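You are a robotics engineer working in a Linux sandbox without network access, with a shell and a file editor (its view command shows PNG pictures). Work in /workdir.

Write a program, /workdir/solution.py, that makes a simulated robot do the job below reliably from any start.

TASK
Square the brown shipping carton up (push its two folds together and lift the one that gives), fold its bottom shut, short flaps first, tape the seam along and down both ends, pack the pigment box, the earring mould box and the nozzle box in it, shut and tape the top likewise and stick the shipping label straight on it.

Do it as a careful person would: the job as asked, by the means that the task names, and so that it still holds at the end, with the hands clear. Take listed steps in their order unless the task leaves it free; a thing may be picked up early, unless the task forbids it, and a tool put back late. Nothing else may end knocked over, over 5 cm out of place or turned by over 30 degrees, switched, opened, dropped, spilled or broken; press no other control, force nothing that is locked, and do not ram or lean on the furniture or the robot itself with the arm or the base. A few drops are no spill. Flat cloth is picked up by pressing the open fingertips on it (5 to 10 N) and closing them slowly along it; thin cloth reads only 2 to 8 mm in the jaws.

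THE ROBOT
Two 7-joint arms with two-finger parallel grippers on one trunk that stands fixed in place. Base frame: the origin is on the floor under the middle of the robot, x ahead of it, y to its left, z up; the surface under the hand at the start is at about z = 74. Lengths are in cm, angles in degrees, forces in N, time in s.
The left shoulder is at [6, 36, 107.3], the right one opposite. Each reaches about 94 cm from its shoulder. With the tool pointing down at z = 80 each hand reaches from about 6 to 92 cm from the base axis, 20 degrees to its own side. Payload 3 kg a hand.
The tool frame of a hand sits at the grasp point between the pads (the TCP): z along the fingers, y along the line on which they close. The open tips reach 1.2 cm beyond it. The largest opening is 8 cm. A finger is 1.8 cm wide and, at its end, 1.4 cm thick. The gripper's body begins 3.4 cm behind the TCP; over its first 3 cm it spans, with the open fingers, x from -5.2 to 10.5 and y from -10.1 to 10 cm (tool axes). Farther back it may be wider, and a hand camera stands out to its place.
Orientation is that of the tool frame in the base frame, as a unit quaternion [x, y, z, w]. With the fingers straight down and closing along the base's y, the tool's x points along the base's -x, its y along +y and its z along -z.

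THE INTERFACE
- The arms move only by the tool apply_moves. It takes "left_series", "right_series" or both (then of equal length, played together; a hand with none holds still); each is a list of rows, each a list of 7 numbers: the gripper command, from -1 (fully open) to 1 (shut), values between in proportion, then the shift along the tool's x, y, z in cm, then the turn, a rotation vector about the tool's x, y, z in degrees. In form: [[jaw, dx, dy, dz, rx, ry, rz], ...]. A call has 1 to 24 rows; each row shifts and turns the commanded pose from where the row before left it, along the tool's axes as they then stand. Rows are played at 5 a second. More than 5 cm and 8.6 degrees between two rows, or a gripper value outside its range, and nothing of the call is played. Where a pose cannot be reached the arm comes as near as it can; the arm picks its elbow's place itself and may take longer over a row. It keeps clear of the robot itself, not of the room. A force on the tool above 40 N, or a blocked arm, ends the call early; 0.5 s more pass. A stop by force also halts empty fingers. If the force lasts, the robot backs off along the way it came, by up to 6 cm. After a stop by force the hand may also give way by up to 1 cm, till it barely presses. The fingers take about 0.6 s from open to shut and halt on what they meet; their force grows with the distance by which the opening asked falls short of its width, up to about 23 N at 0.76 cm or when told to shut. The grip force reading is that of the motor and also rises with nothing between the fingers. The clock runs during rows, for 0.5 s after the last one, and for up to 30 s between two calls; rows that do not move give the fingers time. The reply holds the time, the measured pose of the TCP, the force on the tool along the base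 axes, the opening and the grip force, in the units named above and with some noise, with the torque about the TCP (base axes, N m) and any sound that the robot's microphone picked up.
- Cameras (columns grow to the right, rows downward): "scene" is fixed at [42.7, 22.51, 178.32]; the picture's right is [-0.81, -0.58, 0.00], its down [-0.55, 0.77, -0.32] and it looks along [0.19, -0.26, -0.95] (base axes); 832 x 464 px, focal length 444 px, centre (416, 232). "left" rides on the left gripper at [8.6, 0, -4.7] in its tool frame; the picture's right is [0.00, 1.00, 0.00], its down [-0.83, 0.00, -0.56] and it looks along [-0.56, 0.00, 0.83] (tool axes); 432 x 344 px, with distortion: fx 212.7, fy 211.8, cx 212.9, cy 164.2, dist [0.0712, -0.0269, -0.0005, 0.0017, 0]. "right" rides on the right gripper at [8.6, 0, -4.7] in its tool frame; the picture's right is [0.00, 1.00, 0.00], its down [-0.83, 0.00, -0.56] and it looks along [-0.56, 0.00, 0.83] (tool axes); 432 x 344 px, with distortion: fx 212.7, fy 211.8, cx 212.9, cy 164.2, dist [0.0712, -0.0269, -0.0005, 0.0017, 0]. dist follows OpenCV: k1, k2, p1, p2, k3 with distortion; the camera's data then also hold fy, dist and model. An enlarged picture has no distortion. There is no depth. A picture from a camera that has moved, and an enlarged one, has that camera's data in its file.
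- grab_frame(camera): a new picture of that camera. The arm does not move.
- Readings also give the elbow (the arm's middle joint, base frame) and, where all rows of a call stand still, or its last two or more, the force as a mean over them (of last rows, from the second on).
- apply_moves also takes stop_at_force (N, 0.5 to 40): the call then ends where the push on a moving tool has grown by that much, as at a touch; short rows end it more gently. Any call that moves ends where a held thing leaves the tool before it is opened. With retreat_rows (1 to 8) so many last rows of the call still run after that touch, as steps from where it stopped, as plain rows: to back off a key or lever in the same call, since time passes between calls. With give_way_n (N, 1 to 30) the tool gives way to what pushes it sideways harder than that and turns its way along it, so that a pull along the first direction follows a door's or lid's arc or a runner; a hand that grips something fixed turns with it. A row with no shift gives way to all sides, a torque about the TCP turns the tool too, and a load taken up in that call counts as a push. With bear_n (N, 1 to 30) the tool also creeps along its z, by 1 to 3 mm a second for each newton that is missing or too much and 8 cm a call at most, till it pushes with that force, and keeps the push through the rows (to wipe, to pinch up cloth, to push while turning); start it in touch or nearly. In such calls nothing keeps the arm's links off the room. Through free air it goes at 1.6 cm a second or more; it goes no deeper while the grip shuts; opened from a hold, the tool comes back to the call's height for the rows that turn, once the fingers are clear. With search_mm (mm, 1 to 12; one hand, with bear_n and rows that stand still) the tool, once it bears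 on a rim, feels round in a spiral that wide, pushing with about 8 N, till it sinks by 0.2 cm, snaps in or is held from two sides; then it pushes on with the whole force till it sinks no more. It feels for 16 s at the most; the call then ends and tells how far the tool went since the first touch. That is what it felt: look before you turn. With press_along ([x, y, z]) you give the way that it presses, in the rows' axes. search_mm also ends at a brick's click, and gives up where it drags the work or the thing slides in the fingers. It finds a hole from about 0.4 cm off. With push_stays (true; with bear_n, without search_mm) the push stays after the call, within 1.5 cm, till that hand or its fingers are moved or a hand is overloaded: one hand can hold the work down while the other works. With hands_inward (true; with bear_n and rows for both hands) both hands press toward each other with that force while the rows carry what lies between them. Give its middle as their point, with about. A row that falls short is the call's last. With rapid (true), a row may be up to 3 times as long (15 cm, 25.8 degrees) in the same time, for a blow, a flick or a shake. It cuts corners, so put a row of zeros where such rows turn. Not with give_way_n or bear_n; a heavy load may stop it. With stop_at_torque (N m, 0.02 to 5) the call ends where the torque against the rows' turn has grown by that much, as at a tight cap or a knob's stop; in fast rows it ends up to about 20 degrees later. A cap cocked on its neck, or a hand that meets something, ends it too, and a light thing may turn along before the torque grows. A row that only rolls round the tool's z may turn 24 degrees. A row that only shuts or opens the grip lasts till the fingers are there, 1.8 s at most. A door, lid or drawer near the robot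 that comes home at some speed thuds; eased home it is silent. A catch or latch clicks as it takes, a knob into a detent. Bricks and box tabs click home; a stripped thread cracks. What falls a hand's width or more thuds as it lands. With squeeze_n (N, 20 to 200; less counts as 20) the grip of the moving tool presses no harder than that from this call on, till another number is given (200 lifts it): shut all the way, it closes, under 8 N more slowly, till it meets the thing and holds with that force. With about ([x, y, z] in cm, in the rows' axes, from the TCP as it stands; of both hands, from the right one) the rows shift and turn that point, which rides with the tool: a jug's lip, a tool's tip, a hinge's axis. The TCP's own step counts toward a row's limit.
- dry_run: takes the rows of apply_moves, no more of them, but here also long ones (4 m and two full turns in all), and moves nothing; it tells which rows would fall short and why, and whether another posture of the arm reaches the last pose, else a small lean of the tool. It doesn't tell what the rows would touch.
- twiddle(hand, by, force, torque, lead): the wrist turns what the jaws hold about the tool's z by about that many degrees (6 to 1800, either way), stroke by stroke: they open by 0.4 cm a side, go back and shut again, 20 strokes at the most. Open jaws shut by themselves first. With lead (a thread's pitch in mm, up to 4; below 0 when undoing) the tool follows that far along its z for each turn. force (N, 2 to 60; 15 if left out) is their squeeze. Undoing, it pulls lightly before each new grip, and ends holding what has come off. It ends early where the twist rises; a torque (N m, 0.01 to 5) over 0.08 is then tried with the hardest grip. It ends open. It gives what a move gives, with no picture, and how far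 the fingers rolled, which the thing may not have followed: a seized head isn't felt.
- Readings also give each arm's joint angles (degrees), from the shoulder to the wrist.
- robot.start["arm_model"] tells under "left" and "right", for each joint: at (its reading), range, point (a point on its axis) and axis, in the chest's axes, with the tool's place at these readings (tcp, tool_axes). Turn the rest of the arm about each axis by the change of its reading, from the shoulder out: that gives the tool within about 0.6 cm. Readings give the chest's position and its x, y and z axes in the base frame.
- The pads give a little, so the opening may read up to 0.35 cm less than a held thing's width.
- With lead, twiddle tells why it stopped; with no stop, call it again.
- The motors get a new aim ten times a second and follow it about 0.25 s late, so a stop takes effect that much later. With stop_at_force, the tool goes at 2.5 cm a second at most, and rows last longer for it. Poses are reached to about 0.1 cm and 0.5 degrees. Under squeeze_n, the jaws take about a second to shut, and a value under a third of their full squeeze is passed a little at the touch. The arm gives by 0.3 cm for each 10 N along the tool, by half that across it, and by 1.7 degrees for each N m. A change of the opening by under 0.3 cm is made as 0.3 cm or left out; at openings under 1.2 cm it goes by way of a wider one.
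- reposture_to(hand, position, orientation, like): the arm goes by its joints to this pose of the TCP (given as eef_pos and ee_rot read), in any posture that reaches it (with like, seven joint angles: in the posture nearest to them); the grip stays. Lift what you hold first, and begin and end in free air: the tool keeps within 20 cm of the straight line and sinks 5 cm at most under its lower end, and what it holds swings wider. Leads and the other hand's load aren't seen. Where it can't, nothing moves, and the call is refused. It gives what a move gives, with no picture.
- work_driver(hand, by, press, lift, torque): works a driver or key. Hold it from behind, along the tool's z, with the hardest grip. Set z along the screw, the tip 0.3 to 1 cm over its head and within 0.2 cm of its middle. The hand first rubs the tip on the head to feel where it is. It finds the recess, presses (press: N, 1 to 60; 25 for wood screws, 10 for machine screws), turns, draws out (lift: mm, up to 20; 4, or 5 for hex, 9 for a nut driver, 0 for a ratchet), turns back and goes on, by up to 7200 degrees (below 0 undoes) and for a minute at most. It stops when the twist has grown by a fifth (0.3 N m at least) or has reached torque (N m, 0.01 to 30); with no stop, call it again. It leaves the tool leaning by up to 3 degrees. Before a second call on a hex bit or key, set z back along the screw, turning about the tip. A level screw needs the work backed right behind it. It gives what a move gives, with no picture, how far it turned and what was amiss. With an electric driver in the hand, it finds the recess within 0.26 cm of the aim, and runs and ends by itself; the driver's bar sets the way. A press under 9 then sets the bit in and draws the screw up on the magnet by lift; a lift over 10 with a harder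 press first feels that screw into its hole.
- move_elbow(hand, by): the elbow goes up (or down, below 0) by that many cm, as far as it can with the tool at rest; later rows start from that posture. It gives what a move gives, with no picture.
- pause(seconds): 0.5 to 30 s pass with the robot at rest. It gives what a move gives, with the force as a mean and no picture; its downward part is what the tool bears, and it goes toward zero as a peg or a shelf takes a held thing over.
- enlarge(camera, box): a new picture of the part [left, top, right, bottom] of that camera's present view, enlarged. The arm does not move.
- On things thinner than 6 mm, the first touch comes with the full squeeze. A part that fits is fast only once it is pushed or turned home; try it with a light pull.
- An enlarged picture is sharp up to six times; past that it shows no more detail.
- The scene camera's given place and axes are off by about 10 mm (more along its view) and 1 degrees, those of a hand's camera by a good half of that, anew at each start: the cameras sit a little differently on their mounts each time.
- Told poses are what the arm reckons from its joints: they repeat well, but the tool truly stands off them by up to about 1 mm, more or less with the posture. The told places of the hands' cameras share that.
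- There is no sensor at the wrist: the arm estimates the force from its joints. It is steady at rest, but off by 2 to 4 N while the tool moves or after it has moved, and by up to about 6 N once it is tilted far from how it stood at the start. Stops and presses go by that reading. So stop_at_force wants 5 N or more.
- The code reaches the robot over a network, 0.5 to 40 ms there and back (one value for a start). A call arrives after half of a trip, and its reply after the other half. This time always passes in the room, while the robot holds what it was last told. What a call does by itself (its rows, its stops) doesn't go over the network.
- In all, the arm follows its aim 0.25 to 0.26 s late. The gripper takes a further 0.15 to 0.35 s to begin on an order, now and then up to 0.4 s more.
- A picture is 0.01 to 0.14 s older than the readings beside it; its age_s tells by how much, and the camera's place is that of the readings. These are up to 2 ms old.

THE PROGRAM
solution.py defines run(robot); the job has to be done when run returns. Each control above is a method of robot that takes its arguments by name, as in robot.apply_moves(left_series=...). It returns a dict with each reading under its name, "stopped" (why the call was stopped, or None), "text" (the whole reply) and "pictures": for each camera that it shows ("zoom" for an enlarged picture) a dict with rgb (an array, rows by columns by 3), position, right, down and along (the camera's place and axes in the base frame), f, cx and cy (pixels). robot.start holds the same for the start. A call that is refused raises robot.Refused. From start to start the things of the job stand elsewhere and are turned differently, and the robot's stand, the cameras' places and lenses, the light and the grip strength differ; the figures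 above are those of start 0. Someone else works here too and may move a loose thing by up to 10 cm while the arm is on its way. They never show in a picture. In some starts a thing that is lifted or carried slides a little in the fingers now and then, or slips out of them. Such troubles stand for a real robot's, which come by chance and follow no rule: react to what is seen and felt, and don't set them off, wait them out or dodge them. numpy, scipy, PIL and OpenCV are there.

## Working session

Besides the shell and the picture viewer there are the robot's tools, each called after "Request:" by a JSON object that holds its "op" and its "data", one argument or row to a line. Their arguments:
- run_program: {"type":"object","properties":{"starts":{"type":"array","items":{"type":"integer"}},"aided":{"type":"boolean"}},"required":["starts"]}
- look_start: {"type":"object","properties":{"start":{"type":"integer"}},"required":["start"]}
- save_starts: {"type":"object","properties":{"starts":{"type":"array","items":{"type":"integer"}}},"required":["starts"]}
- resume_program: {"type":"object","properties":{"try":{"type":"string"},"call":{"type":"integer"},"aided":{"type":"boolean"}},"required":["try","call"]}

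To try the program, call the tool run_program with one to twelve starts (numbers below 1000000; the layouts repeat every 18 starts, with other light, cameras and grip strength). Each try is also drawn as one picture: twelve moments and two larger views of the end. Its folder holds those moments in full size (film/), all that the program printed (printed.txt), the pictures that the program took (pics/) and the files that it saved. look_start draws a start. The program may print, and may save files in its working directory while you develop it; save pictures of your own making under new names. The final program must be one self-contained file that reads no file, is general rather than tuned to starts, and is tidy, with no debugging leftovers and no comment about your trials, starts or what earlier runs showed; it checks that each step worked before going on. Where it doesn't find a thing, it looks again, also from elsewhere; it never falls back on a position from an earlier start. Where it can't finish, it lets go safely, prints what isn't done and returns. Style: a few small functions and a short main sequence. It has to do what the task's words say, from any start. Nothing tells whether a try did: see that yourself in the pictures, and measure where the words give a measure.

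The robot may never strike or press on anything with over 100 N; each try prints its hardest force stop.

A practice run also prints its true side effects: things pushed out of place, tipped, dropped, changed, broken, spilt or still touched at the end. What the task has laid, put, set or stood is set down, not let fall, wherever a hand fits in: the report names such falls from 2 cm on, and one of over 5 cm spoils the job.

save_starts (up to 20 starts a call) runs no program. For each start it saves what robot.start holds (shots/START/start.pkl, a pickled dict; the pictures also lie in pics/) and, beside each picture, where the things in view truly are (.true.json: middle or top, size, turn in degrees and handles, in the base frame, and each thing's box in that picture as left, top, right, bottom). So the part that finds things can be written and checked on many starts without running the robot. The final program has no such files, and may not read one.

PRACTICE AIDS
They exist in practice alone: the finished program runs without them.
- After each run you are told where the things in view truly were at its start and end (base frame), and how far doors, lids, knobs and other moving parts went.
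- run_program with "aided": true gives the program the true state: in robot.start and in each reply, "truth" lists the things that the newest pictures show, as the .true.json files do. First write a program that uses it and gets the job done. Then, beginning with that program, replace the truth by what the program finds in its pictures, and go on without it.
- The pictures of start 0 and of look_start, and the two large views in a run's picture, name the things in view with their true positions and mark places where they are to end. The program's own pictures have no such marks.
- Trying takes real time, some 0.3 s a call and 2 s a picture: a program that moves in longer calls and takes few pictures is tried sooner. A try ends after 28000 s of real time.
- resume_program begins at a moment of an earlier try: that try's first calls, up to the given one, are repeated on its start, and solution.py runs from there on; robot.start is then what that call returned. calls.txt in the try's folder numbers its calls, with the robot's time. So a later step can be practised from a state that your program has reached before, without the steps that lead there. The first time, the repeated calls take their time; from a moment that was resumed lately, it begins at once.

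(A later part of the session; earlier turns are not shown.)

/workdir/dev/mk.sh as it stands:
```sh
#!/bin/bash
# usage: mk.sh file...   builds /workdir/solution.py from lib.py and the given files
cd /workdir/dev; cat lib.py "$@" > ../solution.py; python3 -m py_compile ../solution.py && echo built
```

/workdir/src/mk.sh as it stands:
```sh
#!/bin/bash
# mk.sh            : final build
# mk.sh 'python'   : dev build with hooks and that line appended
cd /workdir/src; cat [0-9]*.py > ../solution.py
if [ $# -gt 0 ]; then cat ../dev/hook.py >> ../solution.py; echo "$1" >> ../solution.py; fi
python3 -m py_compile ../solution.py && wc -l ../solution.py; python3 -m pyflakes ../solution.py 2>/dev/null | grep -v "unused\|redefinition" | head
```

```bash
cd /workdir && cat src/40_bench* src/50_steps*
```

```text
class Bench:
    """The arms, the things on the table and the ways to look at them."""

    def __init__(self, robot):
        self.robot, self.arms = robot, Arms(robot)
        self.errors, self.whites = {camera: np.zeros(6) for camera in CAMERAS}, {}
        self.gun = Thing('tape gun', 'red', tape_gun)
        self.carton = Thing('carton', 'card', lying_carton, (58, 0, -90, FLAT))
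        self.feeder = Thing('label feeder', 'dark', feeder_top, (60, 25, 0))
        self.boxes = [Thing(name, colour, cuboid(length, width, height), other_ways=[cuboid(length, height, width)])
                      for name, (colour, (length, width, height)) in BOXES.items()]
        self.waiting_gap = {hand: 8 for hand in HANDS}
        self.first_middle = self.gun_home = self.label_grip = None

    def obstacles(self, *solids, but=None):
        """A point cloud of these solids and of the small things on the table."""
        things = [thing for thing in (self.gun, self.feeder, *self.boxes) if thing is not but]
        head = [self.gun.at + part @ self.gun.axes for part in (disc(3.7, 0.9, 5.4, 0, 5.6), block((8, -6.4, 0), (15.4, -1, 5.8)))]
        return point_cloud([*head, *solids, *(solid for thing in things for solid in thing.solids())])

    def view(self, camera, thing, arms=HANDS):
        """A new picture in which to look for the thing, without these arms, the gun or the carton before it."""
        reply = self.robot.grab_frame(camera=camera)
        hidden = [] if thing is self.gun else [([self.gun.solids()[1].mean(0)], [6.5])]
        for hand in arms:
            pose, elbow = self.arms.pose(hand), self.arms.readings[hand + '_elbow']
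            centres, radii, _ = arm_spheres(hand, pose)
            hidden.append((centres[:-5], radii[:-5]))
            if camera != hand:
                hidden += [(np.linspace(elbow, end, 6), [8] * 6) for end in (centres[-5], SHOULDER[hand])]
        view = View(reply['pictures'][camera], self.errors[camera], self.whites.get(camera), [*map(np.concatenate, zip(*hidden))])
        self.whites.setdefault(camera, view.white)
        if thing in self.boxes:
            view.hide(self.carton.solids(), TABLE + 4.5)
        return view

    def look(self, thing, *cameras, **limits):
        return locate(thing, [self.view(camera, thing) for camera in cameras], **limits)

    def confirm(self, thing, *cameras):
        """Measure the thing once more from close by, before it is touched."""
        before = thing.place[:3].copy()
        if not self.look(thing, *cameras):
            self.find(thing)
            raise Trouble(f'the {thing.name} was out of sight')
        require(np.all(abs(thing.place[:3] - before) < [1.5, 1.5, 10]), f'the {thing.name} has moved')

    def parked(self, hand):
        return Pose(np.array([32, 52 * SIDE[hand], 108]), leaning(-X), self.waiting_gap[hand])

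    def park(self, *hands):
        away = {hand: self.parked(hand) for hand in hands
                if np.linalg.norm(self.arms.pose(hand).at - self.parked(hand).at) > 3}
        if away:
            self.arms.retire(**away)

    def lookout(self, hand, target, turn=0):
        """Go to the steepest view of the target within reach, turned that far from the shoulder's side."""
        side, cloud = bearing(SHOULDER[hand] - target), self.obstacles()
        options = [viewpoint(target, heading(side + part * turn), distance, slope)
                   for part, distance, slope in ((1, 37, 58), (1, 40, 51), (0.7, 43, 45), (0.5, 48, 38))]
        self.arms.travel(**{hand: choose(options, lambda pose: margin(cloud, **{hand: [pose]}), 2)})

    def find(self, thing, within=55):
        """Search the table for the thing, with one camera after the other."""
        self.park(*HANDS)
        for camera in ('scene', 'right', 'left'):
            if camera in HANDS:
                self.lookout(camera, thing.at, -50 * SIDE[camera])
            found = self.look(thing, camera, within=within, turns=range(-88, 89, 8))
            self.park(*HANDS)
            if found:
                return
        raise Trouble(f'the {thing.name} is not to be seen')

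    def stand_back(self, *hands):
        """Take the hands to where they see the carton from its sides."""
        middle = self.carton.at + 10 * Z
        sides = {hand: unit((46 - middle[0]) * X + 30 * SIDE[hand] * Y) for hand in hands}
        self.arms.retire(**{hand: viewpoint(middle, side, 42, 45)._replace(gap=self.waiting_gap[hand])
                            for hand, side in sides.items()})

    def watch(self, **flaps):
        """Measure the carton, whose flaps may now stand at these angles; gives the angles seen."""
        expected = self.carton.place.copy()
        expected[[FLAPS[name] for name in flaps]] = list(flaps.values())
        self.stand_back(*HANDS)
        if not self.look(self.carton, *CAMERAS, expected=expected):
            self.carton.place = expected
            self.find(self.carton, 25)
        return [self.carton.place[FLAPS[name]] for name in flaps]


# ------------------------------------------------------------------------ setting the carton up

def survey(bench):
    """Find everything and calibrate the cameras on the flat carton."""
    carton, views = bench.carton, {}
    bench.find(bench.gun)
    bench.find(carton)
    carton.place[FLAPS['skew']] = FLAT
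    for hand in HANDS:
        views[hand] = []
        for turn in (-60, 0, 60):
            bench.lookout(hand, carton.at + SHORT / 2 * carton.axes[0], turn)
            views[hand].append(bench.view(hand, carton))
        bench.park(hand)
    carton.place = search(carton, views['left'] + views['right'], carton.place, 13, range(-42, 43, 3))
    bench.errors = mount_errors(carton, {**views, 'scene': [bench.view('scene', carton)]})
    bench.first_middle = carton.at + SHORT / 2 * carton.axes[0]
    for thing in (bench.gun, bench.feeder, *bench.boxes):
        bench.find(thing)


def folds(carton, skew, shift, slack=0.0):
    """The left fingertips behind the fold that stays down and the right ones astride the fold that rises."""
    along, ahead, _ = carton.axes
    middle = carton.at + shift * np.clip((skew - 25) / 30, 0, 1) * along
    push = np.interp(skew, [8, 15, 30, 50], [0.7, 0.6, 0.3, 0.25]) - slack
    tilt = np.interp(skew, [15, 25, 52, 62], [6, 3, 3, 13])
    height = np.interp(skew, [15, 25], [0.19, 0.35]) + 1.8 * sin(tilt)

    def wall(level):
        return ((level - CARD) * cos(skew) - CARD) / sin(max(skew, 1))
    by_tip = push + np.interp(skew, [45, 55], [0, 1]) * wall(height)
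    by_body = wall(height + 5.9 * cos(tilt) + 4.3 * sin(tilt)) + 5.9 * sin(tilt) - 4.3 * cos(tilt) + 0.1 - slack
    left = middle + (min(by_tip, by_body) - LONG / 2) * along + height * Z
    rise = CARD + SHORT * sin(skew) + np.interp(skew, [15, 40, 70, 85, 100, 130], [0, 0.1, 0.1, -0.1, -0.1, 0.25])
    right = middle + (LONG / 2 + SHORT * cos(skew) - push) * along + rise * Z
    fork = turned(np.interp(skew, [60, 78], [15, 0]) * ahead) @ leaning(-ahead)
    return touching(left, leaning(-along, tilt), 5.5, TIP_EDGE), touching(right, fork, 3, TIP - 1.5 * Y)


def square_up(bench):
    """Push the folds together, lift the one that gives and bend it past square, so that it stays."""
    arms, carton, cloud = bench.arms, bench.carton, bench.obstacles()
    along, skew = carton.axes[0], carton.place[3] if carton.place[3] > 8 else FLAT

    def room(shift):
        taken = clamp(carton.at + shift * along + 9.5 * Z, along, LONG / 2 + 1.5, TIPPING[0])
        return margin(cloud, **both([taken] + [folds(carton, angle, shift) for angle in (50, 65, 100)]))
    shift = choose((12, 10, 8, 6, 4, 2, 0), room) if skew < 25 else 0
    arms.travel(**{hand: shifted(pose, 9 * Z) for hand, pose in zip(HANDS, folds(carton, skew, shift, 1.9))})
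    bench.confirm(carton, *CAMERAS)
    arms.move(2, **both([folds(carton, skew, shift, 1.9)]))
    arms.move(0.5, 1, **both(folds(carton, skew, shift, slack) for slack in (1.7, 0)))
    arms.move(0.4, 1, **both(folds(carton, angle, shift) for angle in (skew, 8, 15) if angle >= skew))
    arms.move(1.2, 1, **both(folds(carton, angle, shift) for angle in range(20, 101, 5) if angle >= skew))
    arms.move(3, left=[shifted(arms.aim['left'], up * Z - back * along) for back, up in ((4, 5), (7, 18))])
    arms.move(1.2, right=[folds(carton, angle, shift)[1] for angle in range(105, 136, 5)])
    arms.move(right=shifted(arms.aim['right'], -0.25 * Z))
    arms.wait(6)
    arms.move(1.5, right=[shifted(folds(carton, angle, shift)[1], Z * np.interp(angle, [90, 115, 130], [1.1, 0.3, 0.05]))
                          for angle in range(135, 89, -5)])
    carton.place[:2] += shift * along[:2]
    require(abs(bench.watch(skew=89)[0] - 90) < 7, 'the carton is not square')


def clamp(middle, across, half, roll):
    """Both hands' fingertips on opposite walls, rolled about the line between them."""
    way, lean = cos(roll) * np.cross(Z, across) - sin(roll) * Z, 14 * sin(roll)
    return [touching(middle - (half + 0.9 * abs(sin(lean))) * inward, frame(cos(lean) * inward + sin(lean) * way, way), 5.5)
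            for inward in (across, -across)]


def face_each_other(bench, across, half, roll):
    """Bring the hands to both sides above the carton, in the posture in which they can roll."""
    for hand, pose in zip(HANDS, clamp(bench.carton.at + 32 * Z, across, half + 5, roll)):
        bench.arms.reposture(hand, pose, [*CLAMPING[hand], roll - 240])
    bench.arms.move(**both([clamp(bench.carton.at + 22 * Z, across, half + 3, roll)]))
    bench.confirm(bench.carton, *CAMERAS)


def flip(arms, half, start, end):
    """Clamp the carton, lift it, roll it and set it down; start and end are (middle, across, roll)."""
    def at(part, slack=-0.45, height=None):
        middle, across, roll = (first + part * (last - first) for first, last in zip(start, end))
        middle = middle if height is None else np.array([*middle[:2], TABLE + height])
        return clamp(middle, unit(across), half + slack, roll)
    arms.move(**both([at(0, 1.5)]))
    arms.move(0.6, 2, **both([at(0)]))
    arms.move(2, **both([at(part, height=18) for part in np.linspace(0, 1, 31)] + [at(1, height=end[0][2] - TABLE + 1.5)]))
    arms.move(0.6, 2, **both([at(1)]))
    arms.move(0.4, **both([at(1, 0.5)]))
    arms.move(**both([at(1, 2), at(1, 4, 30)]))


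def work_place(bench):
    """Where and how turned the carton is to stand: clear of the other things and handy for both arms."""
    def facing(spot):
        return min(35, bearing(spot - SHOULDER['right']) + 0.9 * (60 - spot[0]))

    def room(spot):
        far, left = heading(facing(spot)), heading(facing(spot) + 90)
        pairs = [clamp(spot + 2.14 * X + 12 * Z, -Y, LONG / 2 + 2, TIPPING[1]), clamp(spot + 11.4 * Z, -left, SHORT / 2 + 2, 90),
                 clamp(spot + 6.2 * Z, -left, SHORT / 2 + 2, 270), spreaders(spot + 17 * Z, left, 0, 10, 1)]
        return min(cloud.query(spot + 2 * Z)[0] - 13, margin(cloud, **both(pairs)),
                   margin(cloud, left=[touching(spot + 25 * Z - 5 * far, leaning(unit(left - far), 15), 7)]))
    cloud = bench.obstacles()
    spots = [bench.first_middle + [dx, dy, 0] for dx in range(-3, 8) for dy in range(-14, 15, 2)]
    spot = choose(sorted(spots, key=lambda spot: np.linalg.norm(spot[:2] - [59, -16])), room, 1.5)
    return np.array([*spot[:2], facing(spot)])


def stand_on_top_flaps(bench):
    arms, carton, goal = bench.arms, bench.carton, np.array([*work_place(bench)[:2], TABLE])
    face_each_other(bench, carton.axes[0], LONG / 2, TIPPING[0])
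    along, skew = carton.axes[0], carton.place[3]
    middle = carton.at + 9.5 * (Z + cos(skew) * along)
    flip(arms, LONG / 2 + CARD, (middle, along, TIPPING[0]), (goal + 2.14 * X + 12.05 * Z, -Y, TIPPING[1]))
    carton.parts, carton.place = carton_on_flaps, np.array([*goal[:2], 90, skew, 0, 0, 0, 0])
    bench.watch()


def rim(carton):
    """The middle between the hinges of the upper long flaps."""
    return carton.at + (17.15 if carton.parts is carton_on_flaps else 10.28) * Z


def bring(bench, goal):
    """Take the carton by its right or its near flap and slide it to the goal (x, y, yaw)."""
    arms, carton = bench.arms, bench.carton
    side, width = (-90, SHORT) if carton.parts is carton_on_flaps else (180, LONG)
    if np.all(abs(carton.place[:3] - goal) < [1.5, 1.5, 5]):
        return

    def pinch(part, gap, up=0.0):
        x, y, yaw = carton.place[:3] + part * (goal - carton.place[:3])
        point = np.array([x, y, rim(carton)[2] + 5.3 + up]) + (width + CARD) / 2 * heading(yaw + side)
        return Pose(point, leaning(heading(yaw + side - 90)), gap)
    arms.travel(right=pinch(0, 4, 8))
    bench.confirm(carton, *CAMERAS)
    arms.move(right=pinch(0, 4))
    arms.grip('right', 0, squeeze_n=20)
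    arms.move(1.5, 2, right=[pinch(part, 0, 0.3) for part in np.linspace(0, 1, 12)] + [pinch(1, 0)])
    arms.grip('right', 4)
    carton.place[:3] = goal
    bench.watch()
    require(np.all(abs(carton.place[:3] - goal) < [2, 2, 8]), 'the carton did not come along')


def bring_to_work_place(bench):
    bring(bench, work_place(bench))


def turn_over(bench):
    arms, carton, half = bench.arms, bench.carton, SHORT / 2 + CARD
    face_each_other(bench, -carton.axes[1], half, 90)
    flip(arms, half, (carton.at + 11.4 * Z, -carton.axes[1], 90), (carton.at + 6.2 * Z, -carton.axes[1], 270))
    carton.parts, carton.place[4:] = carton_on_bottom, 0
    bench.watch()


# ------------------------------------------------------------------------------ folding flaps

def spreaders(top, left, angle, radius=5.2, back=0.0):
    """Both hands' fingertips on the inner faces of the long flaps, opened outward by the angle."""
    return [touching(top + (SHORT / 2 + radius * sin(angle) - back) * out + radius * cos(angle) * Z, leaning(out, 12), 0,
                     TIP + 0.9 * X) for out in (left, -left)]


def spread_long_flaps(bench):
    """Bend the long flaps outward, out of the way of the hands."""
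    arms, carton = bench.arms, bench.carton
    arms.travel(**dict(zip(HANDS, spreaders(rim(carton), carton.axes[1], 0, 15, -3))))
    bench.confirm(carton, *CAMERAS)
    top, left = rim(carton), carton.axes[1]
    arms.move(3, **both(spreaders(top, left, 0, radius, 1) for radius in (10, 5.2)))
    arms.move(1, **both(spreaders(top, left, angle) for angle in (*range(0, 91, 10), 95)))
    arms.wait(3)
    arms.move(2, **both(spreaders(top, left, angle, back=0.5) for angle in (75, 60, 45, 30, 15)))
    require(max(bench.watch(left=-53, right=-53)) < -35, 'the long flaps did not stay out')


def fold_short_flap(bench, name):
    """Draw the flap over by its free edge and crease it."""
    arms, carton = bench.arms, bench.carton

    def finger(inward, up):
        ahead = (LONG / 2 - inward) * (1 if name == 'far' else -1)
        return touching(rim(carton) + ahead * carton.axes[0] + (up - CARD) * Z, leaning(carton.axes[1]), 0)

    def on_edge(angle, up):
        return finger(7 * sin(angle) - CARD / 2 * cos(angle) - 0.3,
                      7 * cos(angle) + CARD / 2 * sin(angle) * (1 + sin(angle) ** 2) + up)
    arms.travel(right=on_edge(0, 6))
    bench.confirm(carton, *CAMERAS)
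    start = carton.place[FLAPS[name]] if abs(carton.place[FLAPS[name]]) > 8 else 0
    angles = [*np.arange(start + 4, 28, 4), *(angle for angle in (30, 36, 42, 50, 60, 70, 80, 90) if angle > start)]
    arms.move(right=on_edge(start, 0.8))
    arms.move(0.4, 1, right=on_edge(start, -0.15))
    arms.move(1.3, right=[on_edge(angle, np.interp(angle, [10, 60], [-0.2, 0])) for angle in angles] + [finger(6.3, -1.8)])
    arms.wait(5)
    arms.move(2, right=[on_edge(90, 0.3), on_edge(75, 0.5), on_edge(60, 1)])
    require(bench.watch(**{name: 65})[0] > 45, f'the {name} short flap sprang back')


def fold_long_flaps(bench):
    """Push the long flaps over the short ones, which the right hand holds down at first, and crease them."""
    arms, carton = bench.arms, bench.carton
    first = {hand: carton.place[FLAPS[hand]] - 7 for hand in HANDS}

    def pusher(hand, angle, off):
        out, (ahead, side, lean) = SIDE[hand] * carton.axes[1], (5, 55, 45) if hand == 'left' else (-3, -90, 50)
        axes = leaning(heading(carton.place[2] + side), np.interp(angle, [50, 90], [lean, 30]))
        normal = cos(angle) * out + sin(angle) * Z
        point = rim(carton) + SHORT / 2 * out + 4.8 * (cos(angle) * Z - sin(angle) * out) + ahead * carton.axes[0]
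        return touching(point + (CARD + off + abs(normal @ axes) @ [0.9, 1.2, 0]) * normal, axes, 0)

    def way_in(hand):
        near, out = pusher(hand, first[hand], 1.5), 4 * SIDE[hand] * carton.axes[1]
        return [shifted(near, out + 14 * Z), shifted(near, out), near]

    def push(hand):
        angles = [*np.arange(first[hand], 90, 10), 90]
        arms.move(1.4, **{hand: [pusher(hand, angle, np.interp(angle, [60, 90], [-0.2, -0.9])) for angle in angles]})

    def holder(up):
        return touching(rim(carton) + up * Z - 4.5 * carton.axes[1], leaning(-carton.axes[1], 10), 8)
    arms.travel(left=way_in('left')[0], right=holder(12))
    bench.confirm(carton, *CAMERAS)
    arms.move(left=way_in('left')[1:])
    if carton.place[FLAPS['right']] < 10:
        arms.move(right=holder(5))
        arms.move(0.8, 2, right=holder(-0.8))
    push('left')
    arms.move(right=[holder(12), *way_in('right')])
    push('right')
    arms.wait(8)
    arms.move(2, **{hand: [pusher(hand, angle, 0.5) for angle in (80, 60, 40)] + [pusher(hand, 40, 8)] for hand in HANDS})
    carton.place[[FLAPS['far'], FLAPS['near']]] = 75
    require(min(bench.watch(left=50, right=50)) > 42, 'the long flaps sprang back')
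```

```bash
cd /workdir && cat src/60_tape* src/70_pack* src/90_main*
```

```text
# ------------------------------------------------------------------------------------ taping

def gun_grip(slip=np.zeros(6)):
    """The gun's pose in the tool frame, once it has slipped by this shift and turn."""
    axes = leaning(-X, 17.6).T @ turned(slip[3:])
    return Pose(axes @ (slip[:3] - HANDLE), axes, 0)


def holding(grip, point, place, axes):
    """The hand's pose that brings this point of the gun to the place, with the gun along these axes."""
    tool = axes @ grip.axes.T
    return Pose(place - axes @ point - tool @ grip.at, tool, 0)


def roller_at(carton, grip, ahead, up, tilt):
    """The roller over the seam, measured from the middle of the top, with the gun's nose tilted from straight down."""
    far, left, _ = carton.axes
    nose = sin(tilt) * far - cos(tilt) * Z
    place = rim(carton) + ahead * far + (CARD / 2 + up) * Z
    return holding(grip, ROLLER, place, np.column_stack([nose, np.cross(nose, left), -left]))


def over_gun(gun, grip, up):
    return holding(grip, np.zeros(3), gun.at + up * Z, gun.axes.T)


def take_gun(bench):
    arms, gun = bench.arms, bench.gun
    bench.find(gun)
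    arms.travel(right=over_gun(gun, gun_grip(), 14)._replace(gap=4.5))
    bench.confirm(gun, 'right')
    bench.gun_home = gun.place.copy() if bench.gun_home is None else bench.gun_home
    arms.move(right=over_gun(gun, gun_grip(), 3)._replace(gap=4.5))
    arms.move(1, 1, right=over_gun(gun, gun_grip(), 0)._replace(gap=4.5))
    require(arms.grip('right', 0, squeeze_n=200) > 1.2, 'the gun is not in the fingers')


def lay_gun_down(bench, grip):
    arms, gun = bench.arms, bench.gun
    gun.place = bench.gun_home.copy()
    arms.move(2, right=shifted(arms.aim['right'], 8 * Z))
    bench.park('left')
    arms.move(right=[over_gun(gun, grip, 32), over_gun(gun, grip, 2)])
    arms.move(0.5, 2, right=over_gun(gun, grip, 0))
    arms.grip('right', 4.5)


def measure_grip(bench):
    """How the gun really sits in the right hand, from two views of its handle."""
    hand, views = bench.arms.pose('right'), []
    for turn in (75, 115):
        bench.arms.move(hold=2, left=viewpoint(hand.at + 2 * Z, heading(max(bench.carton.place[2], 12) + turn), 29, 18))
        views.append(bench.view('left', bench.gun, ['left']))

    def shapes(slip, view):
        grip = gun_grip(slip)
        return [view.project(hand.at + (grip.at + gun_handle(-4.05) @ grip.axes.T) @ hand.axes.T)]
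    slip, quality = fit(views, 'red', shapes, np.zeros(6), [1, 0.02, 0.15, 0.1, 0.5, 0.1])
    require(quality > 0.5, 'the gun is not seen in the hand')
    return gun_grip(slip)


def lay_tape(bench, grip):
    """Roll the tape up the far wall, along the seam and down the near wall, and tear it off.

    The arm gives where the roller presses, so its reading tells where the wall and the top really are.
    """
    arms, carton = bench.arms, bench.carton

    def top(ahead, aside, up):
        return rim(carton) + np.array([ahead, aside, CARD / 2 + up]) @ carton.axes

    def roll(step, *stations):
        arms.move(step, 2, right=[roller_at(carton, grip, *station) for station in stations])
        hand = arms.pose('right')
        return carton.axes @ (hand.at + hand.axes @ (grip.at + grip.axes @ ROLLER) - top(0, 0, 0))

    def on_seam(aside, up):
        return touching(top(-5.2, aside, up), leaning(heading(carton.place[2] + 135), 15), 7.2)

    def on_edge(aside, up):
        return touching(top(0, aside, up), leaning(carton.axes[1], 30), 5.2, TIP + 0.9 * X)
    arms.move(left=on_seam(12, 14))
    bench.confirm(carton, 'left', 'scene')
    roll(3, (13.5, -4.3, 10))
    arms.settle('right')
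    arms.move(left=[on_seam(0, 12), on_seam(0, 6)])
    arms.move(0.7, 2, left=on_seam(0, -0.7))
    arms.sounds.clear()
    carton.place[:2] += (roll(0.5, (10.7, -4.3, 10))[0] - 11.4) * carton.axes[0, :2]
    roll(0.5, (10.7, -4.3, 10), (10.7, -1, 10))
    require('rip' in arms.sounds, 'the tape did not take')
    height = roll(0.5, *[(10.2 + 0.5 * cos(angle), sin(angle) - 0.2, 10) for angle in (0, 30, 60, 90)], (6, 0.8, 10))[2]
    grip = shifted(grip, (height - 1.2) * grip.axes[:, 0])
    arms.move(1, left=on_seam(0, 1))
    arms.move(left=[shifted(on_seam(8, 6), -3 * carton.axes[0]), on_edge(14, 6), on_edge(6.5, 3)])
    arms.move(0.7, 2, left=on_edge(6.5, -0.8))
    roll(1, (3, 0.8, 10), (-3, 0.8, 30), (-9.7, 0.8, 54))
    height = roll(0.3, (-10.5, 0.9, 54), (-11.6, 0.7, 54), (-12.3, 0, 54), (-12.4, -1.5, 54))[2]
    require(height < -1.2, 'the roller is caught on the rim')
    wall = roll(0.3, (-11, -1.5, 54))[0] + 0.5
    roll(0.4, (wall, -1.5, 54), (wall, -3.8, 54))
    require('snap' not in arms.sounds, 'the tape tore too soon')
    for tilt in range(54, 29, -4):
        if arms.sounds[-1] != 'snap':
            roll(0.4, (wall, -4.6, tilt))
    require('snap' in arms.sounds, 'the tape did not tear off')
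    roll(1.5, (-13.5, -4.6, 38), (-16, 0, 30))


def tape_seam(bench):
    arms, grip = bench.arms, gun_grip()
    take_gun(bench)
    try:
        arms.rise('right')
        arms.move(3, 2, right=roller_at(bench.carton, grip, 14, 8, 10))
        grip = measure_grip(bench)
        lay_tape(bench, grip)
    finally:
        with contextlib.suppress(Trouble):
            require(arms.pose('right').gap > 1.2, 'the gun has dropped')
            lay_gun_down(bench, grip)
    require(min(bench.watch(left=89, right=89, far=89, near=89)[:2]) > 65, 'the tape does not hold the flaps')


def put_gun_back(bench):
    """See that the gun lies where it was taken from."""
    def at_home():
        bench.find(bench.gun)
        return np.all(abs(bench.gun.place - bench.gun_home) < [2.5, 2.5, 15])
    if not at_home():
        take_gun(bench)
        lay_gun_down(bench, gun_grip())
        require(at_home(), 'the gun is not in its place')
    bench.gun_home = None


# ---------------------------------------------------------------------- packing and labelling

def grasps(box):
    """Ways (hand, pose) to take the box by one end; leaning over that end lets the other one hang low."""
    length, width, height = np.ptp(box.parts()[0], axis=0)
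    for hand, side in itertools.product(HANDS[::-1], (box.axes[0], -box.axes[0])):
        toward_shoulder = unit(np.cross(Z, SHOULDER[hand] - box.at))
        for axes in [leaning(side, 25), leaning(side, 15)] + [turned(lean * toward_shoulder) @ leaning(side) for lean in (0, 10, 20, 30)]:
            point = box.at + (length / 2 - 1.6) * side + (height - 0.65 - width / 2 * abs(axes[2, 1])) * Z
            yield hand, touching(point, axes, width + 2.2)


def in_hand(box, grasp):
    return (box.solids()[0] - grasp.at) @ grasp.axes


def plan_pick(bench, box, floor, spots=()):
    """Where the carton should stand for the box to be taken (here or on one of the spots), and the best grasp."""
    carton, things, options = bench.carton, bench.obstacles(), []
    for spot in sorted([carton.at, *spots], key=lambda spot: np.linalg.norm(spot - carton.at)):
        place = np.r_[spot[:2], carton.place[2:]]
        cloud = bench.obstacles(*carton.solids(place), but=box)
        free = things.query(np.linspace(carton.at, spot, 5)[1:] + 2 * Z)[0].min() - 12 if any(spot - carton.at) else np.inf
        for hand, grasp in grasps(box):
            reach = 68 - max(arm_spheres(arm, Pose(spot + 12 * Z, leaning(X), 4))[2] for arm in (hand, 'right'))
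            room = margin(cloud, **{hand: [shifted(grasp, up * Z) for up in (0, 4, 8, 16)]})
            sinks = DEEPEST + 0.35 - floor - in_hand(box, grasp)[:, 2].mean() - box.parts()[0][:, 2].mean()
            options.append((max(round(sinks), 2), min(free, reach, room), place[:3], hand, grasp))
    return choose(sorted(options, key=lambda option: option[0]), lambda option: option[1], 0.7)[2:]


def take_box(bench, box, floor):
    """Move the carton out of the way if need be and grip the box; gives the hand and the box's corners in it."""
    arms = bench.arms
    bench.look(box, 'scene')
    spots = [bench.first_middle + [dx, dy, 0] for dx in (-3, 1) for dy in range(-20, 21, 5)]
    bring(bench, plan_pick(bench, box, floor, spots)[0])
    hand, grasp = plan_pick(bench, box, floor)[1:]
    bench.park(*set(HANDS) - {hand})
    arms.travel(**{hand: shifted(grasp, 11 * Z)})
    bench.confirm(box, hand)
    grasp = min((pose for _, pose in grasps(box)), key=lambda pose: np.linalg.norm(pose.axes - grasp.axes))
    arms.move(**{hand: [shifted(grasp, 8 * Z), shifted(grasp, 2 * Z)]})
    arms.move(1, 1, **{hand: grasp})
    require(arms.grip(hand, 0, squeeze_n=20) > 2, f'the {box.name} is not in the fingers')
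    return hand, in_hand(box, grasp)


def lower_into(bench, hand, corners, end, floor):
    """Set the held box, whose corners are given in the tool frame, down against one end of the carton."""
    arms, carton = bench.arms, bench.carton
    ahead, low = min(9.7 + corners[:, 0].min(), 3.8), max(DEEPEST, floor + corners[:, 2].max())

    def inside(short, up):
        return Pose(carton.at + end * (ahead - short) * carton.axes[0] + up * Z, leaning(-end * carton.axes[0]), 0)
    arms.travel(**{hand: inside(1, 30)})
    bench.look(carton, *CAMERAS)
    require(arms.pose(hand).gap > 2, 'the box has slipped out')
    arms.move(3, **{hand: [inside(1, 26), inside(1, 11)]})
    arms.move(0.7, 2, **{hand: [inside(0, 9), inside(0, low)]})
    arms.grip(hand, arms.pose(hand).gap + 1.2)
    arms.move(2, 1, **{hand: [inside(0.5, 24)._replace(gap=arms.aim[hand].gap)]})


def seen_inside(bench, box, camera):
    view, carton = bench.view(camera, box), bench.carton
    floor = carton.at + np.mgrid[-9:10, -6:7, 4:5].T[0] @ carton.axes
    return np.nansum(view.sample(box.colour, view.project(floor))) > 8


def pack(bench, name, end, floor):
    """Put the box at the near (-1) or far (1) end of the carton, on something that high."""
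    box = next(box for box in bench.boxes if box.name == name)
    bench.park(*HANDS)
    if not seen_inside(bench, box, 'scene'):
        hand, corners = take_box(bench, box, floor)
        lower_into(bench, hand, corners, end, floor)
        require(seen_inside(bench, box, hand), f'the {name} is not seen in the carton')
    bench.watch()
    bench.boxes.remove(box)


def label_hand(tip, toward, pitch, gap, swing, roll=0):
    """The jaws on both faces of a label that points that way and down, with the wrist swung aside."""
    axes = frame(cos(pitch) * toward - sin(pitch) * Z, np.cross(Z, toward))
    return touching(tip - 0.6 * abs(sin(swing)) * axes[:, 2], axes @ turned(swing * Y) @ turned(roll * Z), gap)


def left_wrist(pose):
    """The wrist's distance from the shoulder, and by what angle the tool points to the left of the arm."""
    wrist = pose.at - 20.7 * pose.axes[:, 2] - SHOULDER['left']
    return np.linalg.norm(wrist), (bearing(pose.axes[:, 2]) - bearing(wrist) + 180) % 360 - 180


def bend_left_wrist(arms, pose):
    """Go to a pose in free air with the wrist bent sideways, so that the tool can lie flat."""
    arms.reposture('left', pose, [15, 10, 15, 120, -65 * np.sign(left_wrist(pose)[1]), 50, -20])


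def label_spot(carton, way, ahead, up):
    """A point over the left flap, from the middle of the label, which is laid away from the robot (1) or toward it."""
    return rim(carton) + np.array([way * (ahead - 2.5), 3.5, CARD / 2 + up]) @ carton.axes


def take_label(bench):
    """Pinch the end that overhangs the feeder and peel the label off, in a grip in which it can be laid, too."""
    arms, carton, cloud = bench.arms, bench.carton, bench.obstacles(but=bench.feeder)
    bench.find(bench.feeder)
    label = Thing('label', 'white', cuboid(*LABEL, 7.55, 7.45), bench.feeder.place - 4 * bench.feeder.axes[0])

    def at(ahead, up, gap, *grip):
        return label_hand(label.at + (ahead - 3.4) * label.axes[0] + (7.5 + up) * Z, label.axes[0], 50, gap, *grip)

    def room(option):
        way, swing = option
        taking, laying = at(0, 0, 3, swing), label_hand(label_spot(carton, way, -3, 2), way * carton.axes[0], 50, 0, swing)
        distance, aside = left_wrist(taking)
        return min(distance - 32, (abs(aside) - 35) / 5, margin(cloud, left=[taking, laying]) - 1)
    way, swing = choose([(1, 0), (1, -15), (1, 15), (1, -30), (1, 30), (-1, 55)], room)
    grip = swing, 0 if left_wrist(at(0, 0, 3, swing))[1] > 0 else 180
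    bend_left_wrist(arms, at(10, 25, 3.2, *grip))
    arms.move(hold=1, left=at(1, 12, 3.2, *grip))
    require(bench.look(label, 'left', within=3), 'the label is not seen on the feeder')
    arms.move(2, left=[at(-2, 4, 3.2, *grip), at(-2, 0.4, 3.2, *grip)])
    arms.move(0.6, 2, left=[at(0.3, 0.2, 3.2, *grip), at(0.6, 1.2, 2, *grip)])
    arms.grip('left', 0, squeeze_n=200)
    arms.move(0.5, left=[at(0.3, 3, 0, *grip), at(1, 6, 0, *grip), at(3, 14, 0, *grip)])
    arms.move(left=at(4, 18, 0, *grip))
    arms.reposture('left', bench.parked('left')._replace(gap=0), UPRIGHT)
    require(not bench.look(label, 'scene', within=1), 'the label stayed on the feeder')
    bench.label_grip, bench.waiting_gap['left'] = (way, grip), 0


def stick_label(bench):
    """Lay the label along the left flap; the right hand holds it while the left lets go, and dabs it down."""
    arms, carton, (way, grip) = bench.arms, bench.carton, bench.label_grip

    def giver(ahead, up, pitch, gap=0):
        return label_hand(label_spot(carton, way, ahead, up), way * carton.axes[0], pitch, gap, *grip)

    def presser(ahead, up, back=0):
        axes = leaning(heading(carton.place[2] - 90 + 55 * way), 28)
        return touching(label_spot(carton, way, ahead, up), axes, 8, TIP + [0.9, 4.7 * way, back])
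    bench.watch()
    bend_left_wrist(arms, giver(-1.6, 22, 35))
    arms.move(hold=1, left=giver(-1.6, 8, 35))
    bench.confirm(carton, 'right', 'scene')
    arms.move(0.6, 2, left=[giver(-1.6, 5.7, 35), giver(-2.4, 4.2, 40), giver(-2.9, 2.7, 45), giver(-3.2, 1.7, 50)])
    arms.move(right=[shifted(presser(4, 0, 12), -10 * carton.axes[1]), presser(4, 0, 6), presser(4, 0, 2)])
    arms.move(0.5, 2, right=presser(4, -0.6))
    arms.grip('left', 1.3)
    bench.waiting_gap['left'] = 8
    arms.move(0.5, left=[giver(-5, 2.1, 50, 1.3), giver(-8, 4.2, 50, 1.3)])
    arms.move(left=[shifted(giver(-8, up, 50, 1.3), aside * carton.axes[1]) for aside, up in ((14, 7), (20, 16))])
    arms.move(0.6, right=[presser(ahead, up) for ahead in np.linspace(4, -4, 7) for up in (0.8, -0.5, -0.5, 0.8)])


def check_label(bench):
    carton, (way, _) = bench.carton, bench.label_grip
    bench.watch()
    label = Thing('label', 'white', cuboid(*LABEL, 10.55, 10.45), [*label_spot(carton, way, 0, 0)[:2], carton.place[2]])
    require(bench.look(label, *CAMERAS, within=4), 'the label is not seen on the carton')
    require(abs(label.place[2] - carton.place[2]) < 6, 'the label is not straight')


# ----------------------------------------------------------------------------------- the job

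def let_go(bench):
    """Back off, open the fingers and take the hands away."""
    arms = bench.arms
    arms.settle(*HANDS)
    for action in (lambda: arms.move(1, **{hand: shifted(pose, -2 * pose.axes[:, 2]) for hand, pose in arms.aim.items()}),
                   lambda: bench.park(*HANDS)):
        try:
            action()
        except Exception as trouble:
            print('While backing off:', trouble)


def attempt(bench, title, step, *arguments):
    for number in range(TRIES):
        try:
            if number and step is not survey:
                bench.watch()
            step(bench, *arguments)
            return True
        except Exception as trouble:
            print(f'Trying to {title}: {trouble}')
            let_go(bench)
    return False


def shutting(end):
    return [(f'open the long {end} flaps out', spread_long_flaps)] * (end == 'bottom') + [
        (f'fold the far {end} flap', fold_short_flap, 'far'), (f'fold the near {end} flap', fold_short_flap, 'near'),
        (f'fold the long {end} flaps', fold_long_flaps), (f'tape the {end}', tape_seam),
        ('put the tape gun back', put_gun_back)]


STEPS = [('find the things', survey), ('square the carton up', square_up), ('stand it up', stand_on_top_flaps),
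         ('turn it lengthwise', bring_to_work_place), *shutting('bottom'), ('turn it over', turn_over),
         ('open the long top flaps out', spread_long_flaps), ('pack the pigment box', pack, 'pigment box', -1, 0.8),
         ('pack the earring mould box', pack, 'earring mould box', 1, 0.8), ('pack the nozzle box', pack, 'nozzle box', 1, 3.8),
         ('bring the carton back', bring_to_work_place), *shutting('top'),
         ('take the label', take_label), ('stick the label on', stick_label), ('see it sit straight', check_label)]


def run(robot):
    bench = Bench(robot)
    undone = list(itertools.dropwhile(lambda step: attempt(bench, *step), STEPS))
    bench.waiting_gap['left'] = 8
    let_go(bench)
    print('Not done: ' + ', '.join(step[0] for step in undone) if undone else 'Done.')
```

```bash
cd /workdir && src/mk.sh "TRIES=3"
```

```text
1319 ../solution.py
```

Request:
{"op": "run_program", "data": {
  "starts": [0,1,3],
  "aided": true
}}

```text
start 0: the program ran to its end; ended at 976 s after 515 calls; force stops 1, the hardest at 47 N; side effects: none; picture: runs/083_start0/film.png
truly, at the start (base frame, cm): brown shipping carton middle [59.3, -1.7, 74.2], turned -77.0 degrees; pigment box middle [82.2, -18.5, 75.7], turned 136.0 degrees; brown shipping carton inside top [55.0, -2.7, 81.3], turned -77.0 degrees; earring mould box middle [79.6, -34.5, 75.5], turned -104.0 degrees; nozzle box middle [77.2, 0.9, 75.4], turned -175.0 degrees; shipping label middle [67.2, 40.7, 81.5], turned -118.0 degrees; brown shipping carton back bottom flap middle [54.0, -17.3, 75.1], turned to 0.0 degrees (shut 90.0, open 0.0); brown shipping carton back wall middle [62.4, -15.4, 75.1], turned to 178.0 degrees (shut 90.0, open 0.0); brown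 shipping carton back top flap middle [70.8, -13.5, 75.1], turned to 0.0 degrees (shut 90.0, open 0.0); red tape gun middle [63.8, 21.2, 76.9], turned 4.0 degrees; brown shipping carton front bottom flap middle [50.9, -3.6, 74.2], turned to 0.0 degrees (shut 90.0, open 0.0); brown shipping carton left bottom flap middle [50.6, -0.6, 74.8], turned to 0.0 degrees (shut 90.0, open 0.0); brown shipping carton left wall middle [58.7, 1.2, 74.8], turned to 2.0 degrees (shut 90.0, open 0.0); brown shipping carton left top flap middle [66.7, 3.0, 74.8], turned to 0.0 degrees (shut 90.0, open 0.0); brown shipping carton front top flap middle [67.8, 0.2, 74.2], turned to 0.0 degrees (shut 90.0, open 0.0); label feeder middle [70.3, 39.0, 77.7], turned -118.0 degrees
truly, at the end (base frame, cm): brown shipping carton middle [57.0, -11.2, 79.2], turned 19.0 degrees; shipping label middle [56.0, -15.1, 84.5], turned -71.0 degrees
truly, parts that move: brown shipping carton back bottom flap turns from 90 (shut) to 0 (open) degrees: 0 at the start, -95.2 to 90.3 on the way, 90 at the end; brown shipping carton back wall turns from 90 (shut) to 0 (open) degrees: 178 at the start, 45 to 178 on the way, 92.4 at the end; brown shipping carton back top flap turns from 90 (shut) to 0 (open) degrees: 0 at the start, -95.1 to 90.3 on the way, 90.2 at the end; brown shipping carton front bottom flap turns from 90 (shut) to 0 (open) degrees: 0 at the start, -95.1 to 90.6 on the way, 90 at the end; brown shipping carton left bottom flap turns from 90 (shut) to 0 (open) degrees: 0 at the start, 0 to 110.2 on the way, 89.7 at the end; brown shipping carton left wall turns from 90 (shut) to 0 (open) degrees: 2 at the start, 2 to 135 on the way, 87.6 at the end; brown shipping carton left top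 flap turns from 90 (shut) to 0 (open) degrees: 0 at the start, -0.2 to 109.8 on the way, 89.9 at the end; brown shipping carton front top flap turns from 90 (shut) to 0 (open) degrees: 0 at the start, -95.1 to 90.6 on the way, 90.3 at the end
FINISHED 511

start 1: the program ran to its end; ended at 171 s after 92 calls; force stops 0; side effects: none; picture: runs/083_start1/film.png
truly, at the start (base frame, cm): pigment box middle [60.6, -15.7, 75.7], turned -90.0 degrees; brown shipping carton inside top [31.6, -18.5, 81.3], turned -73.0 degrees; earring mould box middle [62.2, -27.9, 75.5], turned -140.0 degrees; nozzle box middle [56.8, -7.1, 75.4], turned -175.0 degrees; shipping label middle [39.1, 32.7, 81.5], turned -78.0 degrees; brown shipping carton back wall middle [40.1, -30.5, 75.1], turned to 178.0 degrees (shut 90.0, open 0.0); brown shipping carton back top flap middle [48.3, -27.9, 75.1], turned to 0.0 degrees (shut 90.0, open 0.0); red tape gun middle [44.1, 11.6, 76.9], turned -4.0 degrees; brown shipping carton back bottom flap middle [31.8, -33.1, 75.1], turned to 0.0 degrees (shut 90.0, open 0.0); brown shipping carton front top flap middle [44.1, -14.6, 74.2], turned to 0.0 degrees (shut 90.0, open 0.0); brown shipping carton left top flap middle [42.8, -11.8, 74.8], turned to 0.0 degrees (shut 90.0, open 0.0); brown shipping carton left wall middle [35.0, -14.3, 74.8], turned to 2.0 degrees (shut 90.0, open 0.0); brown shipping carton front bottom flap middle [27.6, -19.8, 74.2], turned to 0.0 degrees (shut 90.0, open 0.0); brown shipping carton left bottom flap middle [27.1, -16.8, 74.8], turned to 0.0 degrees (shut 90.0, open 0.0); leaflet middle [79.0, -15.9, 87.3], turned -91.0 degrees; label feeder middle [42.6, 33.5, 77.7],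 turned -78.0 degrees
truly, at the end (base frame, cm): brown shipping carton middle [39.4, -28.6, 74.2], turned -73.0 degrees; pigment box middle [60.6, -15.7, 75.7], turned -90.0 degrees; earring mould box middle [62.2, -27.9, 75.5], turned -140.0 degrees; nozzle box middle [56.8, -7.1, 75.4], turned -175.0 degrees; shipping label middle [39.1, 32.7, 81.5], turned -78.0 degrees; brown shipping carton back bottom flap middle [31.1, -31.0, 88.5], turned to 0.0 degrees (shut 90.0, open 0.0); brown shipping carton right bottom flap middle [34.6, -40.7, 81.4], turned to -0.0 degrees (shut 90.0, open 0.0); brown shipping carton back wall middle [39.4, -28.4, 88.5], turned to 89.2 degrees (shut 90.0, open 0.0); brown shipping carton right wall middle [42.4, -38.3, 81.4], turned to 90.8 degrees (shut 90.0, open 0.0); brown shipping carton back top flap middle [47.6, -25.9, 88.5], turned to 0.0 degrees (shut 90.0, open 0.0); brown shipping carton right top flap middle [50.3, -35.8, 81.4], turned to -0.0 degrees (shut 90.0, open 0.0); label feeder middle [42.6, 33.5, 77.7], turned -78.0 degrees; brown shipping carton front bottom flap middle [31.2, -31.2, 74.2], turned to 0.4 degrees (shut 90.0, open 0.0); brown shipping carton left bottom flap middle [28.5, -21.2, 81.4], turned to 0.0 degrees (shut 90.0, open 0.0); brown shipping carton left wall middle [36.4, -18.8, 81.4], turned to 90.8 degrees (shut 90.0, open 0.0)
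truly, parts that move: brown shipping carton back wall turns from 90 (shut) to 0 (open) degrees: 178 at the start, 45 to 178 on the way, 89.2 at the end; brown shipping carton back top flap turns from 90 (shut) to 0 (open) degrees: 0 at the start, 0 to 0 on the way, 0 at the end; brown shipping carton back bottom flap turns from 90 (shut) to 0 (open) degrees: 0 at the start, 0 to 0 on the way, 0 at the end; brown shipping carton front top flap turns from 90 (shut) to 0 (open) degrees: 0 at the start, 0 to 0.1 on the way, 0.1 at the end; brown shipping carton left top flap turns from 90 (shut) to 0 (open) degrees: 0 at the start, 0 to 0 on the way, 0 at the end; brown shipping carton left wall turns from 90 (shut) to 0 (open) degrees: 2 at the start, 2 to 135 on the way, 90.8 at the end; brown shipping carton front bottom flap turns from 90 (shut) to 0 (open) degrees: 0 at the start, 0 to 0.4 on the way, 0.4 at the end; brown shipping carton left bottom flap turns from 90 (shut) to 0 (open) degrees: 0 at the start, 0 to 0 on the way, 0 at the end
Trying to stand it up: a hand could not get where it had to
Trying to stand it up: a hand could not get where it had to
Trying to stand it up: a hand could not get where it had to
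FAILED stand it up

start 3: the program ran to its end; ended at 312 s after 184 calls; force stops 0; side effects: none; picture: runs/083_start3/film.png
truly, at the start (base frame, cm): brown shipping carton middle [64.0, -23.5, 74.2], turned -89.0 degrees; pigment box middle [70.0, -4.1, 75.7], turned -62.0 degrees; brown shipping carton inside top [59.5, -23.5, 81.3], turned -89.0 degrees; earring mould box middle [82.7, -19.2, 75.5], turned -104.0 degrees; nozzle box middle [81.4, -3.9, 75.4], turned 135.0 degrees; shipping label middle [67.3, 27.6, 81.5], turned -86.0 degrees; brown shipping carton back bottom flap middle [55.6, -37.6, 75.1], turned to 0.0 degrees (shut 90.0, open 0.0); brown shipping carton front bottom flap middle [55.3, -23.6, 74.2], turned to 0.0 degrees (shut 90.0, open 0.0); brown shipping carton left bottom flap middle [55.7, -20.6, 74.8], turned to 0.0 degrees (shut 90.0, open 0.0); red tape gun middle [68.9, 10.8, 76.9], turned -7.0 degrees; brown shipping carton back wall middle [64.2, -37.4, 75.1], turned to 178.0 degrees (shut 90.0, open 0.0); brown shipping carton left wall middle [63.9, -20.4, 74.8], turned to 2.0 degrees (shut 90.0, open 0.0); label feeder middle [70.8, 27.9, 77.7], turned -86.0 degrees; brown shipping carton back top flap middle [72.9, -37.3, 75.1], turned to 0.0 degrees (shut 90.0, open 0.0); brown shipping carton front top flap middle [72.6, -23.3, 74.2], turned to 0.0 degrees (shut 90.0, open 0.0); brown shipping carton left top flap middle [72.2, -20.3, 74.8], turned to 0.0 degrees (shut 90.0, open 0.0)
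truly, at the end (base frame, cm): brown shipping carton middle [62.5, -26.0, 86.1], turned 167.0 degrees; pigment box middle [70.3, -3.7, 75.7], turned -61.0 degrees; brown shipping carton inside top [60.9, -33.0, 90.6], turned 167.0 degrees; earring mould box middle [82.7, -19.2, 75.5], turned -104.0 degrees; nozzle box middle [81.4, -3.9, 75.4], turned 135.0 degrees; shipping label middle [67.3, 27.6, 81.5], turned -86.0 degrees; brown shipping carton back bottom flap middle [58.0, -42.6, 93.3], turned to -53.3 degrees (shut 90.0, open 0.0); brown shipping carton right bottom flap middle [53.7, -31.5, 92.4], turned to 63.8 degrees (shut 90.0, open 0.0); brown shipping carton right wall middle [50.6, -30.7, 86.1], turned to 87.0 degrees (shut 90.0, open 0.0); brown shipping carton back wall middle [58.6, -39.8, 86.1], turned to 93.0 degrees (shut 90.0, open 0.0); brown shipping carton right top flap middle [50.6, -30.7, 77.9], turned to 0.0 degrees (shut 90.0, open 0.0); brown shipping carton left bottom flap middle [67.4, -34.3, 92.4], turned to 63.9 degrees (shut 90.0, open 0.0); brown shipping carton back top flap middle [58.6, -39.8, 77.5], turned to 0.4 degrees (shut 90.0, open 0.0); brown shipping carton front bottom flap middle [62.8, -24.3, 94.3], turned to -28.9 degrees (shut 90.0, open 0.0)
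truly, parts that move: brown shipping carton back bottom flap turns from 90 (shut) to 0 (open) degrees: 0 at the start, -95.9 to 0 on the way, -53.3 at the end; brown shipping carton front bottom flap turns from 90 (shut) to 0 (open) degrees: 0 at the start, -94.8 to 0 on the way, -28.9 at the end; brown shipping carton left bottom flap turns from 90 (shut) to 0 (open) degrees: 0 at the start, 0 to 110.1 on the way, 63.9 at the end; brown shipping carton back wall turns from 90 (shut) to 0 (open) degrees: 178 at the start, 45 to 178 on the way, 93 at the end; brown shipping carton left wall turns from 90 (shut) to 0 (open) degrees: 2 at the start, 2 to 135 on the way, 87 at the end; brown shipping carton back top flap turns from 90 (shut) to 0 (open) degrees: 0 at the start, -2.2 to 1.2 on the way, 0.4 at the end; brown shipping carton front top flap turns from 90 (shut) to 0 (open) degrees: 0 at the start, 0 to 1 on the way, 0.5 at the end; brown shipping carton left top flap turns from 90 (shut) to 0 (open) degrees: 0 at the start, 0 to 0 on the way, 0 at the end
Trying to fold the long bottom flaps: a hand could not get where it had to
Trying to fold the long bottom flaps: a hand could not get where it had to
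Trying to fold the long bottom flaps: a hand could not get where it had to
While backing off: a hand could not get where it had to
FAILED fold the long bottom flaps
```

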